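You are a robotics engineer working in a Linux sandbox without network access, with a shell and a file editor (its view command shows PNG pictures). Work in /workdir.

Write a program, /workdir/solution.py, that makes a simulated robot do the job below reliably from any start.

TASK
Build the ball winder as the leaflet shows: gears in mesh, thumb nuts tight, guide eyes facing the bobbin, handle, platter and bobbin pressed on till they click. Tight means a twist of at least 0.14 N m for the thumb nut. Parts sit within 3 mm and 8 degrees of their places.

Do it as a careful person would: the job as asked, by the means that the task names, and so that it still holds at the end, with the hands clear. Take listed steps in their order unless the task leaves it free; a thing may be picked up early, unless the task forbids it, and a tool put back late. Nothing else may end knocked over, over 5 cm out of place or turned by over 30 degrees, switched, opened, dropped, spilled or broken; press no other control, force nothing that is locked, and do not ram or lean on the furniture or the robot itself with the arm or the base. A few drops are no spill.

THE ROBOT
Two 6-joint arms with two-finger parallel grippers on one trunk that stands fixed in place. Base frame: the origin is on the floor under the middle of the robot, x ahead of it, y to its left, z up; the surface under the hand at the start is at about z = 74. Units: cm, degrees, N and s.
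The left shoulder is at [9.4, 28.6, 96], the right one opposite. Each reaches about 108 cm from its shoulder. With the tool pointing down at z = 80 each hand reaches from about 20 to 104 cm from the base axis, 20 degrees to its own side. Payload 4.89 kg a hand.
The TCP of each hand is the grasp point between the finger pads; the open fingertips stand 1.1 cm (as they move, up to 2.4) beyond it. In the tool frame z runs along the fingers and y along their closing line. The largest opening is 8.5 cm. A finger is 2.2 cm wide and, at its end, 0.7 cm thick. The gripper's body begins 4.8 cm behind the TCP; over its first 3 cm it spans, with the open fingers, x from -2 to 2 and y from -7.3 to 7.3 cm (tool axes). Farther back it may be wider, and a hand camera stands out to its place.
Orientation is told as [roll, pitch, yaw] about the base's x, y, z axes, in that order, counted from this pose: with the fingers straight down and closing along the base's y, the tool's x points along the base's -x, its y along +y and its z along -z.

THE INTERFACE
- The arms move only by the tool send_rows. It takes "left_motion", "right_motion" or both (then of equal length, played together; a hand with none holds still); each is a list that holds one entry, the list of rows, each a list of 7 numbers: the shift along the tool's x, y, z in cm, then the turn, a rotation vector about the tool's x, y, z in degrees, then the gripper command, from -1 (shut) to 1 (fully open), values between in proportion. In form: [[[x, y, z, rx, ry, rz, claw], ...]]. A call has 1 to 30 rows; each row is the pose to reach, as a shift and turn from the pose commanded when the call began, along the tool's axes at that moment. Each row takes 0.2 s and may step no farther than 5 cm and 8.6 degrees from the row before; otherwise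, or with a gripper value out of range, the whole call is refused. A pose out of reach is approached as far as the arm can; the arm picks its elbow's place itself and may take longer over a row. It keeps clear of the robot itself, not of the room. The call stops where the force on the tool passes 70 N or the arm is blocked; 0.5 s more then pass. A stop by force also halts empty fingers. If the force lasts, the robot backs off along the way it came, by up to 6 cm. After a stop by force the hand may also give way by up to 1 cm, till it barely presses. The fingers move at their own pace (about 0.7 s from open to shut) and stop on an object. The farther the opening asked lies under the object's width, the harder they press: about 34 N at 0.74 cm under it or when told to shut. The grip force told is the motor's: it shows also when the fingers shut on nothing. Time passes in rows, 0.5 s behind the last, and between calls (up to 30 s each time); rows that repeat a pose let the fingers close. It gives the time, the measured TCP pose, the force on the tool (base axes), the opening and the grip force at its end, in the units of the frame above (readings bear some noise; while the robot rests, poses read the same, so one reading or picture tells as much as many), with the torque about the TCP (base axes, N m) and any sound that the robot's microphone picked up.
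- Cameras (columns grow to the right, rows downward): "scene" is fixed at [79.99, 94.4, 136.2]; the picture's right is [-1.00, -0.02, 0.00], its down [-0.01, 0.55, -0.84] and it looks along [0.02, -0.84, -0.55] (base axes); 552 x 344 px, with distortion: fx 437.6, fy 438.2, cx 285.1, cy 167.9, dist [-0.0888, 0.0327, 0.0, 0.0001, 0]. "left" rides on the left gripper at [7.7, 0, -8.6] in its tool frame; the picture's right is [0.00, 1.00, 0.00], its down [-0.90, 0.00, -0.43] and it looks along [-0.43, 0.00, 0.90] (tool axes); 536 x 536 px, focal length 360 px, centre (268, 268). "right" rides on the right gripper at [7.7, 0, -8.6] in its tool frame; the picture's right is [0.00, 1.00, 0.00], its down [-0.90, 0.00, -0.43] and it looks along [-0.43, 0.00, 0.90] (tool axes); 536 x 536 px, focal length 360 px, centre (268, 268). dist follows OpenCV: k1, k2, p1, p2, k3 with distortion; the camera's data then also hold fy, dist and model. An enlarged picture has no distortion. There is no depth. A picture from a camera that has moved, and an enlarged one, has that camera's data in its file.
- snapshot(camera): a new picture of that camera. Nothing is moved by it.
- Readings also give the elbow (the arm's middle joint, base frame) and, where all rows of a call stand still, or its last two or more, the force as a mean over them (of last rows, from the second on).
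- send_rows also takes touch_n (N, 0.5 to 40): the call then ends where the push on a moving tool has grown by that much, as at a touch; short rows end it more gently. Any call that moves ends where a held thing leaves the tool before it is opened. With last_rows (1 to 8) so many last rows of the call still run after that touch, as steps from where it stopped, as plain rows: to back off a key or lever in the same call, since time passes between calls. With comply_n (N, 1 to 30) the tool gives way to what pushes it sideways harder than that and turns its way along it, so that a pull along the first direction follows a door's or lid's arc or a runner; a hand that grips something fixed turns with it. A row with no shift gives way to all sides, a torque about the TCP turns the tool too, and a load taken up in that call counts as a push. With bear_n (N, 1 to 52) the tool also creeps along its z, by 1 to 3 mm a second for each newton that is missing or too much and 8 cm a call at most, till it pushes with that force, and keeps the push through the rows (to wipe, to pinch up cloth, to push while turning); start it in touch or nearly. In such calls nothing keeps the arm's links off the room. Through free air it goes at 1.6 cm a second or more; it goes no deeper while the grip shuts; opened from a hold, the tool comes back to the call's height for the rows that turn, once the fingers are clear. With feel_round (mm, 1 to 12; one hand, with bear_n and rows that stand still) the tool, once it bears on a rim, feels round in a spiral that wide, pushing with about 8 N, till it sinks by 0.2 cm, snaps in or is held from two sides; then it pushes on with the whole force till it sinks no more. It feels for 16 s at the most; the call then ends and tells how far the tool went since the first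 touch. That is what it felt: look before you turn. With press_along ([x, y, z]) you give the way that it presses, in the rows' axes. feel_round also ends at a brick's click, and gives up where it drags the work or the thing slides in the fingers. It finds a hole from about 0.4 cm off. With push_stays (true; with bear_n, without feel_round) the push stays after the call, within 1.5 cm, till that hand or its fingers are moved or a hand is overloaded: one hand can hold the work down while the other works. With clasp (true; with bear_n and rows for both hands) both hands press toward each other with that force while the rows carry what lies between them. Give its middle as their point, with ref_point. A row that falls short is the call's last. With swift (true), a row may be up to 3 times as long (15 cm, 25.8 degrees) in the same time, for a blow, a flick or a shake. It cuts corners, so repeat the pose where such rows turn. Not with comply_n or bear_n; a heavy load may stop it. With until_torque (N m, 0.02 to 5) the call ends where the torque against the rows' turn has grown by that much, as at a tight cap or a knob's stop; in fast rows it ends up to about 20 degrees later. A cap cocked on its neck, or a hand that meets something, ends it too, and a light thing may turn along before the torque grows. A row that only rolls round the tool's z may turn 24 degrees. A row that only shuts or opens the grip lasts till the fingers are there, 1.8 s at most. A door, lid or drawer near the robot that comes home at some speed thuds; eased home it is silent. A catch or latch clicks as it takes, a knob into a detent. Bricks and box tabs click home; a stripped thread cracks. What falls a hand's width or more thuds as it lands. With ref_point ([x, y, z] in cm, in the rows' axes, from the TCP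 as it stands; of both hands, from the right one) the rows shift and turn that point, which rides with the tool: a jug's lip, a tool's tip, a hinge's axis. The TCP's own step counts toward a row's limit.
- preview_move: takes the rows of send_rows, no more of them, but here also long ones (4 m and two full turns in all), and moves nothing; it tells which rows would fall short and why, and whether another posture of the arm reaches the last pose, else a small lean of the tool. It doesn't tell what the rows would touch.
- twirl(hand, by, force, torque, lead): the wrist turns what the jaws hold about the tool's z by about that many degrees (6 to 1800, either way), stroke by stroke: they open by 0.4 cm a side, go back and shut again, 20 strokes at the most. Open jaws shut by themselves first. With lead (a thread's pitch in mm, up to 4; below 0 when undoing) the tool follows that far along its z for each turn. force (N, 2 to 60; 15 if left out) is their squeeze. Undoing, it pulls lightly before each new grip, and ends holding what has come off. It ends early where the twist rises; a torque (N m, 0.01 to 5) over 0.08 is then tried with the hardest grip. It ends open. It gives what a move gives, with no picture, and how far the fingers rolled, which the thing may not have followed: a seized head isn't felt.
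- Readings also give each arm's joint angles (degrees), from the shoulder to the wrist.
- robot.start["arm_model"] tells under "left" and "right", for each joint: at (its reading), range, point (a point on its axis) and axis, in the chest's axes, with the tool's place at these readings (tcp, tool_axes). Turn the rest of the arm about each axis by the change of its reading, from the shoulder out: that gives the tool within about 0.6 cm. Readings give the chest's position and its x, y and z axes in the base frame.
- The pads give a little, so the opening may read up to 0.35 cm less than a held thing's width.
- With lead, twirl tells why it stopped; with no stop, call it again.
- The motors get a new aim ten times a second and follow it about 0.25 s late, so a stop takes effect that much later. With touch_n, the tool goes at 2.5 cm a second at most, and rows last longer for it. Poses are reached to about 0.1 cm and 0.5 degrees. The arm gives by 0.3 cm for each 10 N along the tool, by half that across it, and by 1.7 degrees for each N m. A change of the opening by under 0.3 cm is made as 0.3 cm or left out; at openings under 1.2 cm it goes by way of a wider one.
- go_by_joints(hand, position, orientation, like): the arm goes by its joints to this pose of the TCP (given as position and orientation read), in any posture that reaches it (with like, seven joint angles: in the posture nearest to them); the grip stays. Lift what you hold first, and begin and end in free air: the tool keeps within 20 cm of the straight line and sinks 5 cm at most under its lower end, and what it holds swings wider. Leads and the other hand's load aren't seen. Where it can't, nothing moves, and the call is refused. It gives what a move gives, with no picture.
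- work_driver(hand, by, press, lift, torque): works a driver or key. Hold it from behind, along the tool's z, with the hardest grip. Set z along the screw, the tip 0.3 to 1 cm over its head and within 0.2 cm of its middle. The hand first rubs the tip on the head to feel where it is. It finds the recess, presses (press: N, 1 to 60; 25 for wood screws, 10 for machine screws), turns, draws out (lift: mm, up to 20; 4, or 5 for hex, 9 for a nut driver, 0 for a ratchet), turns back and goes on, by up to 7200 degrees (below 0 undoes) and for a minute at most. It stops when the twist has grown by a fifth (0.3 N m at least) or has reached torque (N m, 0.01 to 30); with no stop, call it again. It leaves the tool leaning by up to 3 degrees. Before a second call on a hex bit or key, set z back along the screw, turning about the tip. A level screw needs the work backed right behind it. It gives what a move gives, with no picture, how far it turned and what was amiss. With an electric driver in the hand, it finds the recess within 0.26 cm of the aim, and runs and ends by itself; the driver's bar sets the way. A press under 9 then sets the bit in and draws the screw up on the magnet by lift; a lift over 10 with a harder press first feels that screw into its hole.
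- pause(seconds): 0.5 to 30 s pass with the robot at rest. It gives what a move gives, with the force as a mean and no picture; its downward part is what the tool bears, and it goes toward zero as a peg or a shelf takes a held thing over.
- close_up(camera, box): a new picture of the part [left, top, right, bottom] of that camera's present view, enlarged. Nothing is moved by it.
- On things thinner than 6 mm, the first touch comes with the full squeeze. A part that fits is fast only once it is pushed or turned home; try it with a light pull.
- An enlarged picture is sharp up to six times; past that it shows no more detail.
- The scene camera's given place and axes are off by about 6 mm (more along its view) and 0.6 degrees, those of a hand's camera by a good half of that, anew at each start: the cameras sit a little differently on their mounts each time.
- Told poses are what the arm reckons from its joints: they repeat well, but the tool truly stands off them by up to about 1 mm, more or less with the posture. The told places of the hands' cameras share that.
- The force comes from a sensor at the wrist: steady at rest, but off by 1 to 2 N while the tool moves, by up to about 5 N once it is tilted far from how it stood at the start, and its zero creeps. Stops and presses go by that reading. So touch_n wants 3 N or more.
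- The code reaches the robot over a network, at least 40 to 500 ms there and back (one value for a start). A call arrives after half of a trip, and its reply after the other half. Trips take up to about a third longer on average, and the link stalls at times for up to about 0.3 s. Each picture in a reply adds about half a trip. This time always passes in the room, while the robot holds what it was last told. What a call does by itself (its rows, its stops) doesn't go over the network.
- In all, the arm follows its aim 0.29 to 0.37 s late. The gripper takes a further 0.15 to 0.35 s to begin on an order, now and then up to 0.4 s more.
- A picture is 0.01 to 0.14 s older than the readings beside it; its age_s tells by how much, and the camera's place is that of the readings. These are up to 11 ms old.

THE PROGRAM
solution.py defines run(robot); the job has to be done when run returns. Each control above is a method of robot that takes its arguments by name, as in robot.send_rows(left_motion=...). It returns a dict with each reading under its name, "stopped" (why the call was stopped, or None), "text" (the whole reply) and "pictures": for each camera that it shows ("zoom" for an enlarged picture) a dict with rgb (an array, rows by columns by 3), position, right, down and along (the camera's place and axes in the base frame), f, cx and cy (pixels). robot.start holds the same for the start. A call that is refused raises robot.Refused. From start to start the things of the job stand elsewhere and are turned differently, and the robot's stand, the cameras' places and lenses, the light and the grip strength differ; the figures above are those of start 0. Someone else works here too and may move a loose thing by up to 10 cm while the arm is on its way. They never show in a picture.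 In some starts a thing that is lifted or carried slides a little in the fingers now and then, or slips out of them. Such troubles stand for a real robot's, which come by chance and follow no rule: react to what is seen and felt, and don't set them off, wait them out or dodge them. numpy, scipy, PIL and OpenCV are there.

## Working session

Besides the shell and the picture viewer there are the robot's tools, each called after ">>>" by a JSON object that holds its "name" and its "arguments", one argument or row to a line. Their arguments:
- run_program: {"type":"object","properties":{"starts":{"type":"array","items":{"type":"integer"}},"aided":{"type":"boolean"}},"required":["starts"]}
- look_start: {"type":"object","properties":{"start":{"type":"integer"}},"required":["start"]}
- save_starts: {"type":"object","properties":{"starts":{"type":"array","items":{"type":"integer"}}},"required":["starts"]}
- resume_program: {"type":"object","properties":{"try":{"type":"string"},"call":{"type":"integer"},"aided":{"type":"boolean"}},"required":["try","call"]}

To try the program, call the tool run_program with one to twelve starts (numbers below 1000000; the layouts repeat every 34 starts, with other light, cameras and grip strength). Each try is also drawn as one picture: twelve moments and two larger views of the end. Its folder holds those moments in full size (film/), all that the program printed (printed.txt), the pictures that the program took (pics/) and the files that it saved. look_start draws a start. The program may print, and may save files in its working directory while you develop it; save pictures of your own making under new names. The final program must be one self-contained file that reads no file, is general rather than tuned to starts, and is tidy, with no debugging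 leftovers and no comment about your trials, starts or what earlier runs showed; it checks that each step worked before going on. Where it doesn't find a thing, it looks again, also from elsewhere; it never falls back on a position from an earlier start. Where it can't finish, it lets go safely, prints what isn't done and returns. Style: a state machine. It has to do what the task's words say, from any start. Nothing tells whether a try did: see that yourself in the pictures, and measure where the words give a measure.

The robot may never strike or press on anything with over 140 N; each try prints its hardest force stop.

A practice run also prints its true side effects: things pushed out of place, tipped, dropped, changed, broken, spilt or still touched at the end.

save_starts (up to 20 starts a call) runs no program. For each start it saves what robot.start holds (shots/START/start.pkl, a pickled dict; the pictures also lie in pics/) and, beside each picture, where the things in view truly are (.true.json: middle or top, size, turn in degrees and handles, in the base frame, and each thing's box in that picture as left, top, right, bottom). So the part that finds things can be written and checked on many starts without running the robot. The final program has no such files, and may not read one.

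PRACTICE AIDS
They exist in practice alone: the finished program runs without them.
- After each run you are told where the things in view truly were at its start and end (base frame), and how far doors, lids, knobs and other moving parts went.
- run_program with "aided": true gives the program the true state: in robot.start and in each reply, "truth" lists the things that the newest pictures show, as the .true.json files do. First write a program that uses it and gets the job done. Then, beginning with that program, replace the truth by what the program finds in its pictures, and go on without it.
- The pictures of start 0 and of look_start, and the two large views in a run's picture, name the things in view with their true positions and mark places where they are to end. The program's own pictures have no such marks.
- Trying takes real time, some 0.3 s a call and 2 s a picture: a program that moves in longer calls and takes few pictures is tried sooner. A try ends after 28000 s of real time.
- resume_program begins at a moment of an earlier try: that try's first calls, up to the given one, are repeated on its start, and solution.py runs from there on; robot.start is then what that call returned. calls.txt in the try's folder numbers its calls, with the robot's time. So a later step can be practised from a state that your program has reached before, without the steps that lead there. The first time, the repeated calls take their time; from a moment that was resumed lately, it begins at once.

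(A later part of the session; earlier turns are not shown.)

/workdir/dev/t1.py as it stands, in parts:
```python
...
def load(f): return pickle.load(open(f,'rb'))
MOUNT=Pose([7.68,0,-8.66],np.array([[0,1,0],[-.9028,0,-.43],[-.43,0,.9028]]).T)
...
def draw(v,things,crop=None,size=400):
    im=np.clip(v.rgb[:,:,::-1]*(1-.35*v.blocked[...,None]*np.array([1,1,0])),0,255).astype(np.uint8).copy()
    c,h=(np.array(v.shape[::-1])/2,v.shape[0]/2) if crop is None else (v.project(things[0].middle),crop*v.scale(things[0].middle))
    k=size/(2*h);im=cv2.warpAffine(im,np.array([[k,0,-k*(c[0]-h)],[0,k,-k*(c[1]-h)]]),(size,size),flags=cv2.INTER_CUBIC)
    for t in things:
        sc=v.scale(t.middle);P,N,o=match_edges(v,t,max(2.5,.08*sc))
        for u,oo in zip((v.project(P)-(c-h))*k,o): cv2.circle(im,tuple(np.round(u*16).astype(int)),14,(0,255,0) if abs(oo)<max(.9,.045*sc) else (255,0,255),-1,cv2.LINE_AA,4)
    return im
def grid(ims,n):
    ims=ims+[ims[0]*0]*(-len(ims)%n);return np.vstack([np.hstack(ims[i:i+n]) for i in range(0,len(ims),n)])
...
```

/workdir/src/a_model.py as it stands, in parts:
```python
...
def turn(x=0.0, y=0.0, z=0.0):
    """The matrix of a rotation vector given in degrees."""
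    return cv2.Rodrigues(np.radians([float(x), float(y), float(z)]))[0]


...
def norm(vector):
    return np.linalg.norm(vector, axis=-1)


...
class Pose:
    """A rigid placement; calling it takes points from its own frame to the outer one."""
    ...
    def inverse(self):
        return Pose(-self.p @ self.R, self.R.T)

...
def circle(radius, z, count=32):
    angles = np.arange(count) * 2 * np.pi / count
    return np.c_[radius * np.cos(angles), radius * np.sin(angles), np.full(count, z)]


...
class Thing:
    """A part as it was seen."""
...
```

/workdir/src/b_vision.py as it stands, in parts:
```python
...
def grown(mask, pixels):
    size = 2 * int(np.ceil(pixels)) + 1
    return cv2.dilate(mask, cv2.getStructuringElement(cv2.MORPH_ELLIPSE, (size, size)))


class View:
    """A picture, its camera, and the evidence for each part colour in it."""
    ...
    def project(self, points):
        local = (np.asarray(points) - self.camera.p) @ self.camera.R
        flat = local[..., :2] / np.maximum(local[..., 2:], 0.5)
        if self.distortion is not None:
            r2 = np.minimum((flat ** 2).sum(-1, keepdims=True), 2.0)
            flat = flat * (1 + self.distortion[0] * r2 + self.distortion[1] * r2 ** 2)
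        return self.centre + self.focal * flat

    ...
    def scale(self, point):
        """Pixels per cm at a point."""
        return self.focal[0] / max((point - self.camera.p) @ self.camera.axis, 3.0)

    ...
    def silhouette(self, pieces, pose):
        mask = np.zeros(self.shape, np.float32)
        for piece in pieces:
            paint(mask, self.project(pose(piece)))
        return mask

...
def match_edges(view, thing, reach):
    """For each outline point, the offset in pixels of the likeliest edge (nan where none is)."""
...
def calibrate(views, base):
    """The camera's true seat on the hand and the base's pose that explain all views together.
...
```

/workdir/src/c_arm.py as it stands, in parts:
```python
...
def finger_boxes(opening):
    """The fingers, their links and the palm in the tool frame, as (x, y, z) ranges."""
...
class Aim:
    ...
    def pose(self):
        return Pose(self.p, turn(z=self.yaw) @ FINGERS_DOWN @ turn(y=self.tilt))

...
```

View /tmp/a.png

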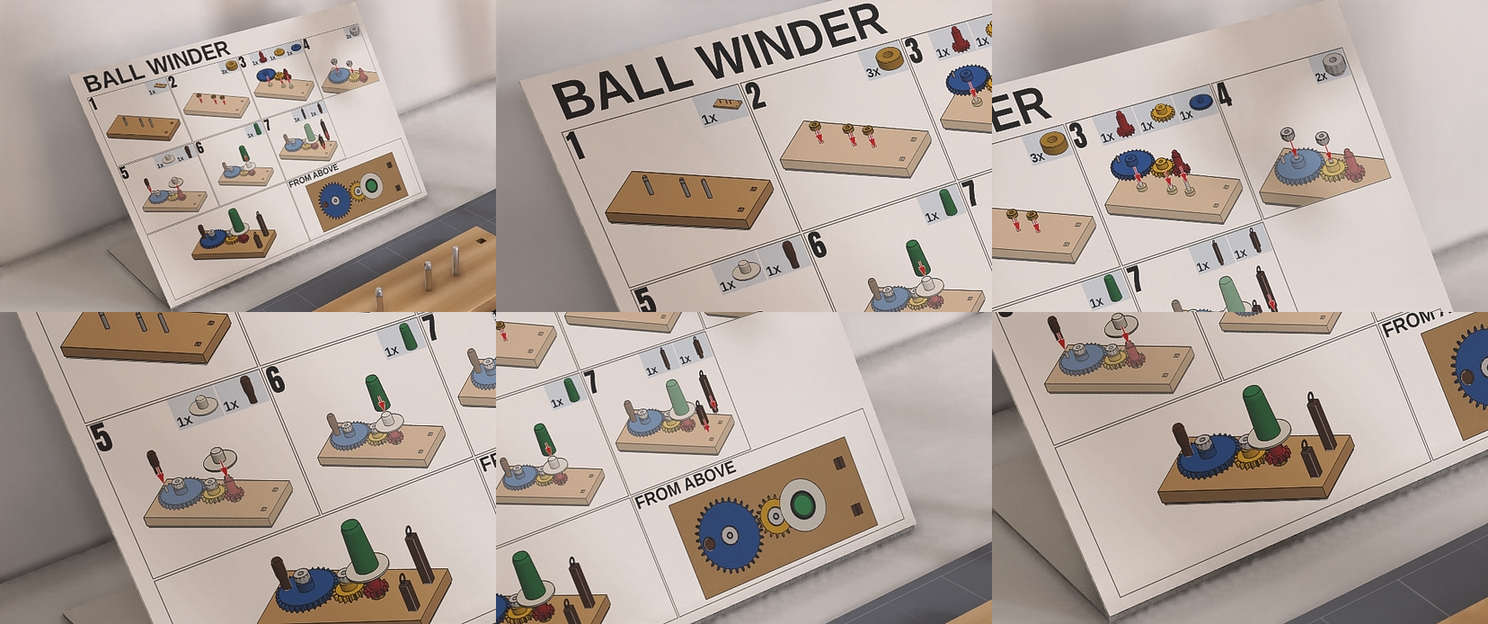

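View /tmp/b.png

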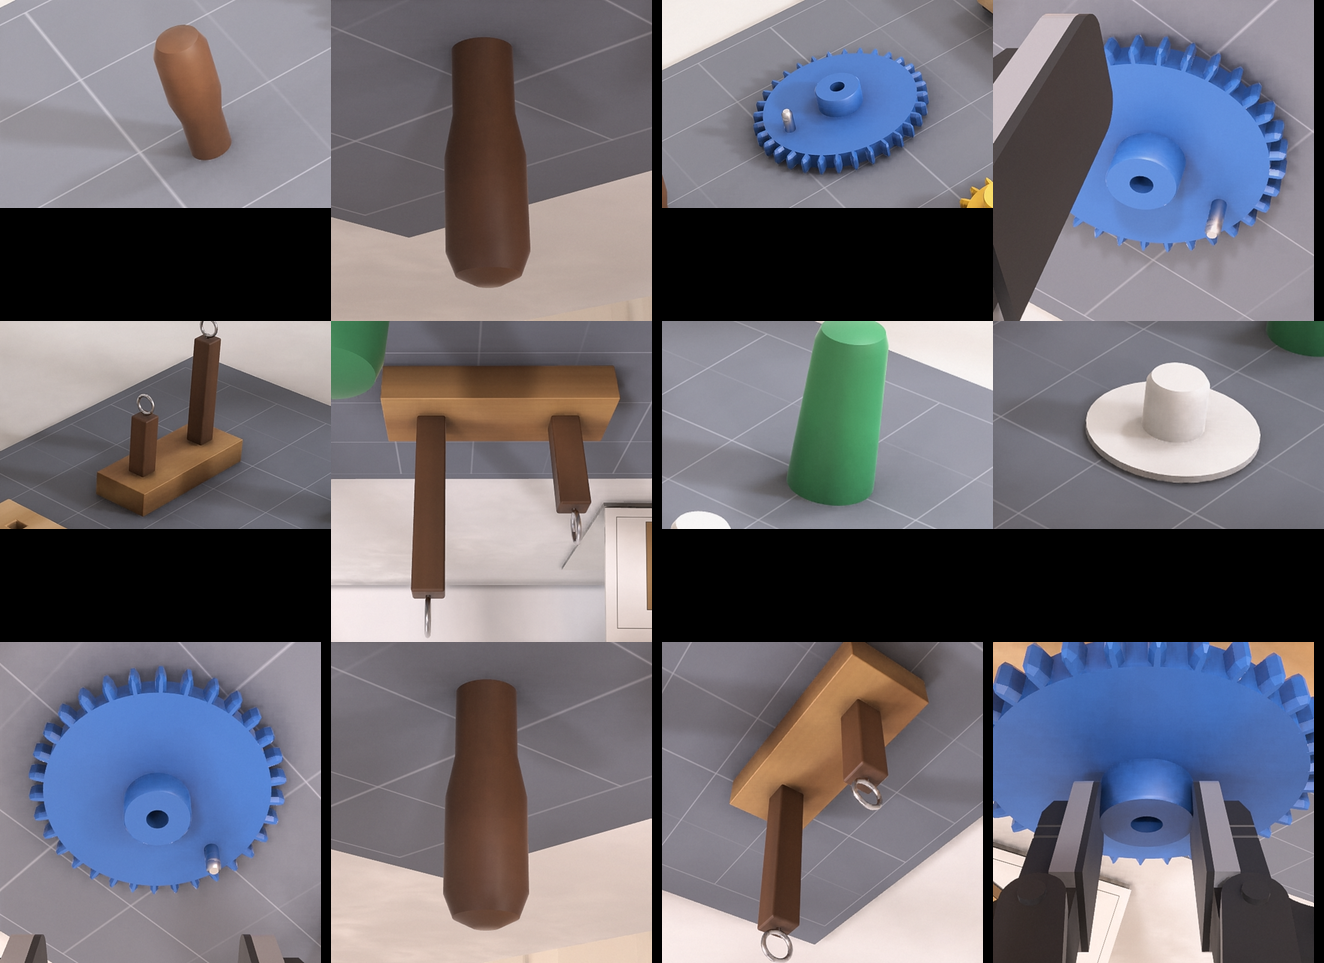

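```bash
cd /workdir && cat > dev/t2.py <<'EOF'
exec(open('/workdir/dev/t1.py').read().split("if __name__")[0])
import glob
tint=np.array([.98,.98,1.03])
def mk2(f,corr=None):
    p=load(f);p.setdefault('w',8.5);v=View(p,tint,corr);v.tool=v.told@MOUNT.inverse();v.pic=p
    v.blocked=grown(v.silhouette([box(*r) for r in finger_boxes(p['w'])],v.tool),2);return v
V=[mk2(f) for f in sorted(glob.glob('/workdir/runs/006_start0/v_[a-e].pkl'))]+[mk2(f'/workdir/runs/008_start0/v_{t}.pkl') for t in 'acde']
b=Thing(BASE,Pose((84.2,11.9,74.6),turn(z=-135)));corr,b,m=calibrate(V,b);print(corr.p,b.pose.p,b.pose.heading,m)
ims=[]
def go(kind,uv,files,z=0,sunk=False):
    vs=[mk2('/workdir/runs/'+f+'.pkl',corr) for f in files]
    t=Thing(kind,b.pose@Pose((*uv,z)),sunk)
    t=fit(vs,fit(vs,t,ON_SUPPORT),ON_SUPPORT)
    t2=fit(vs,t,np.array([1,1,1,.01,.01,10]))
    print(kind.name,(b.pose.inverse()@t.pose).p,(b.pose.inverse()@t2.pose).p,round(t.pose.heading,1),round(t.edges,2),round(t.fill,2))
    for v in vs:
        ims.append(draw(v,[t],kind.size*.6,380))
        P,N,o=match_edges(v,t,max(2.5,.12*v.scale(t.middle)));L=t.pose.inverse()(P);o=o/np.array([v.scale(p) for p in P])
        key=np.round(np.c_[norm(L[:,:2]),L[:,2]],2);key[:,0]=np.round(key[:,0],1);out=[]
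        for k in np.unique(key,axis=0):
            s=(key==k).all(1)&~np.isnan(o)
            if s.sum()>=6: out.append(f'r{k[0]} z{k[1]}:{np.median(o[s]):+.3f}({s.sum()})')
        print('    ',' '.join(out),'all %.3f'%np.nanmedian(o))
    return vs,t
vs,t=go(CRANK,(-26,4),['005_start0/c_crank','005_start0/d_crank','006_start0/g_crank'])
for v,im in zip(vs,ims):
    c,h=v.project(t.middle),CRANK.size*.6*v.scale(t.middle)
    for u in (v.project(t.pose(CRANK.metal[0]))-(c-h))*190/h: cv2.circle(im,tuple(np.round(u*16).astype(int)),8,(0,0,255),-1,cv2.LINE_AA,4)
go(HANDLE,(-38,3),['005_start0/d_handle','006_start0/i_handle'])
go(PINION,(-34,-9),['005_start0/c_pinion','006_start0/h_pinion','008_start0/p_pinion'])
go(PLATTER,(24,-11.5),['005_start0/e_platter','005_start0/f_platter','006_start0/l_platter'])
go(BOBBIN,(35,-11),['005_start0/e_bobbin','006_start0/m_bobbin','008_start0/p_bobbin'])
go(TALL_GUIDE,(32.5,3),['005_start0/f_block','006_start0/n_block','008_start0/p_tall'],.4,True)
go(SHORT_GUIDE,(25.5,3),['005_start0/f_block','006_start0/n_block','008_start0/p_tall'],.4,True)
cv2.imwrite('/tmp/a.png',grid(ims,5));ims=[]
go(COLLAR,(-13,-14),['006_start0/j_collar','008_start0/p_collar','008_start0/h_collar0'])
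go(IDLER,(-24,-10),['005_start0/c_idler','008_start0/p_idler','008_start0/h_idler0'])
EOF
python3 dev/t2.py
```

```text
[ 0.14  0.17 -0.01] [84.25 11.96 74.64] -134.8447063592041 0.0899693508988998
crank gear [-26.03   4.1    0.  ] [-25.98   4.03   0.1 ] -134.8 0.63 0.87
     r0.4 z2.2:+0.025(31) r4.4 z0.0:-0.016(29) r4.4 z1.0:+0.081(30) r4.9 z1.0:+0.118(7) r5.0 z0.25:+0.020(10) r5.0 z0.33:+0.024(7) r5.0 z0.75:+0.029(9) all 0.026
     r0.4 z2.2:+0.017(28) r4.4 z0.0:+0.000(35) r4.4 z1.0:+0.055(47) r4.6 z0.0:-0.003(8) r4.6 z1.0:+0.051(8) r4.7 z0.0:-0.006(8) r4.7 z1.0:+0.049(8) r4.8 z0.0:-0.013(7) r4.8 z1.0:+0.047(10) r4.9 z0.0:+0.032(7) r4.9 z1.0:+0.055(9) r5.0 z0.25:+0.048(6) all 0.038
     r0.4 z2.2:+0.011(32) r4.4 z0.0:+0.062(40) r4.4 z1.0:+0.012(55) r4.5 z1.0:+0.020(7) r4.6 z0.25:+0.060(11) r4.6 z1.0:+0.015(10) r4.7 z0.25:+0.059(10) r4.7 z0.75:+0.015(10) r4.7 z1.0:+0.014(10) r4.8 z0.0:+0.060(7) r4.8 z0.25:+0.046(9) r4.8 z0.75:+0.016(16) r4.8 z1.0:+0.009(12) r4.9 z0.25:+0.047(11) r4.9 z0.75:+0.022(9) r4.9 z1.0:+0.018(9) r5.0 z0.25:+0.044(30) r5.0 z0.75:+0.023(22) all 0.027
crank handle [-38.07   3.14   0.  ] [-38.02   3.1    0.03] -139.7 0.95 0.97
     r0.7 z-0.0:-0.008(21) r0.7 z5.25:+0.008(15) all -0.002
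     r0.7 z0.0:+0.007(20) r0.7 z5.25:-0.001(12) all 0.003
spindle pinion [-34.08  -8.89   0.  ] [-34.    -8.94   0.12] -134.8 0.84 0.86
     r0.5 z5.2:+0.011(70) r1.0 z4.2:-0.021(23) r1.4 z-0.0:-0.004(17) r1.8 z1.0:+0.042(7) r2.0 z0.25:+0.020(9) r2.0 z0.75:+0.038(8) all 0.018
     r0.5 z5.2:-0.003(71) r1.0 z4.2:-0.015(25) r1.4 z0.0:+0.015(21) r1.4 z1.0:+0.039(7) r1.6 z0.25:+0.060(11) r1.7 z0.25:+0.050(12) r1.8 z0.25:+0.022(11) r1.9 z0.25:+0.022(6) r2.0 z0.25:+0.037(19) r2.0 z0.75:+0.029(9) all 0.018
     r0.5 z5.2:-0.002(48) r1.0 z4.2:-0.024(23) r1.4 z0.0:+0.035(12) r1.6 z0.25:+0.039(7) r1.7 z0.25:+0.045(7) r1.7 z0.75:+0.033(6) r1.8 z0.25:+0.032(10) r2.0 z0.25:+0.009(14) r2.0 z0.75:+0.014(7) all 0.012
bobbin platter [ 23.93 -11.35   0.  ] [ 23.93 -11.67   0.2 ] -135.8 0.34 0.68
     r1.1 z2.9:-0.028(20) r3.6 z0.0:-0.006(23) r3.6 z0.3:-0.011(30) all -0.014
     r1.1 z2.9:-0.002(59) r3.6 z0.0:-0.024(40) r3.6 z0.3:-0.065(20) all -0.020
     r1.1 z2.9:-0.006(95) r3.6 z0.0:-0.015(77) r3.6 z0.3:+0.076(56) all 0.000
winder bobbin [ 34.96 -11.08   0.  ] [ 34.96 -11.08   0.04] -133.3 0.76 0.82
     r1.4 z7.95:-0.048(7) r2.0 z-0.0:+0.045(32) all 0.018
     r1.4 z7.95:+0.027(28) r2.0 z-0.0:-0.035(40) all 0.000
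     r1.4 z7.95:+0.004(30) r1.6 z7.4:+0.003(18) r2.0 z0.0:-0.005(43) all 0.004
tall yarn guide [32.51  2.93  0.4 ] [32.51  2.93  0.4 ] -133.5 0.55 0.49
     r0.8 z1.6:-0.030(6) all -0.030
     r0.7 z10.4:-0.010(18) r0.8 z1.6:-0.067(11) r0.8 z10.4:-0.004(37) r0.9 z10.4:-0.004(18) r1.0 z10.4:-0.017(14) all -0.016
     r0.7 z10.4:-0.018(22) r0.8 z1.6:-0.039(6) r0.8 z10.4:-0.015(54) r0.9 z10.4:-0.013(23) r1.0 z10.4:-0.011(23) all -0.017
short yarn guide [25.51  2.93  0.4 ] [25.51  2.97  0.36] -134.7 0.51 0.44
     r0.7 z6.4:+0.036(14) r0.8 z1.6:-0.019(10) r0.8 z6.4:+0.010(23) r0.9 z6.4:+0.012(11) r1.0 z6.4:+0.011(10) all 0.008
     r0.7 z6.4:-0.007(22) r0.8 z1.6:-0.062(16) r0.8 z6.4:-0.008(50) r0.9 z6.4:-0.011(23) r1.0 z1.6:-0.077(7) r1.0 z6.4:-0.010(19) all -0.015
     r0.7 z6.4:+0.040(18) r0.8 z1.6:-0.042(11) r0.8 z6.4:-0.007(37) r0.9 z6.4:-0.006(22) r1.0 z1.6:-0.057(6) r1.0 z6.4:-0.007(13) all -0.016
thrust collar [-13.08 -14.    -0.  ] [-13.2  -13.99  -0.11] -133.2 0.95 0.83
      all nan
     r0.4 z0.8:+0.030(24) r1.0 z0.8:-0.005(7) r1.1 z0.05:-0.005(20) r1.1 z0.75:-0.001(14) all 0.000
      all nan
idler gear [-24.07  -9.94   0.  ] [-24.    -9.97   0.18] -134.8 0.77 0.9
     r0.4 z2.2:+0.011(46) r2.3 z0.0:-0.001(30) r2.3 z1.0:+0.043(40) r2.4 z0.25:+0.028(8) r2.5 z0.25:+0.025(11) r2.5 z0.75:+0.073(15) r2.6 z0.25:+0.013(15) r2.6 z0.75:+0.062(21) r2.7 z0.25:+0.019(21) r2.7 z0.75:+0.051(15) r2.8 z0.25:+0.017(23) r2.8 z0.75:+0.025(14) r2.9 z0.25:+0.014(30) r2.9 z0.75:+0.051(28) all 0.031
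     r0.4 z2.2:+0.031(34) r2.3 z0.0:+0.017(23) r2.3 z1.0:+0.040(28) r2.5 z0.25:+0.041(9) r2.5 z0.75:+0.045(10) r2.6 z0.25:+0.030(12) r2.6 z0.75:+0.039(12) r2.7 z0.25:+0.025(10) r2.7 z0.75:+0.036(14) r2.8 z0.25:+0.021(16) r2.8 z0.75:+0.033(14) r2.9 z0.25:+0.007(21) r2.9 z0.75:+0.029(25) all 0.032
     r0.4 z2.2:+0.012(46) r1.3 z2.2:+0.024(7) r2.3 z0.0:+0.018(26) r2.3 z1.0:+0.043(16) r2.5 z0.25:+0.037(6) r2.6 z0.25:+0.051(7) r2.6 z0.75:+0.058(8) r2.7 z0.75:+0.053(7) r2.8 z0.25:+0.007(8) r2.8 z0.75:+0.072(6) r2.9 z0.25:+0.039(14) r2.9 z0.75:+0.003(7) all 0.029
numpy/lib/_nanfunctions_impl.py:1214: RuntimeWarning: Mean of empty slice
  return np.nanmean(a, axis, out=out, keepdims=keepdims)
```

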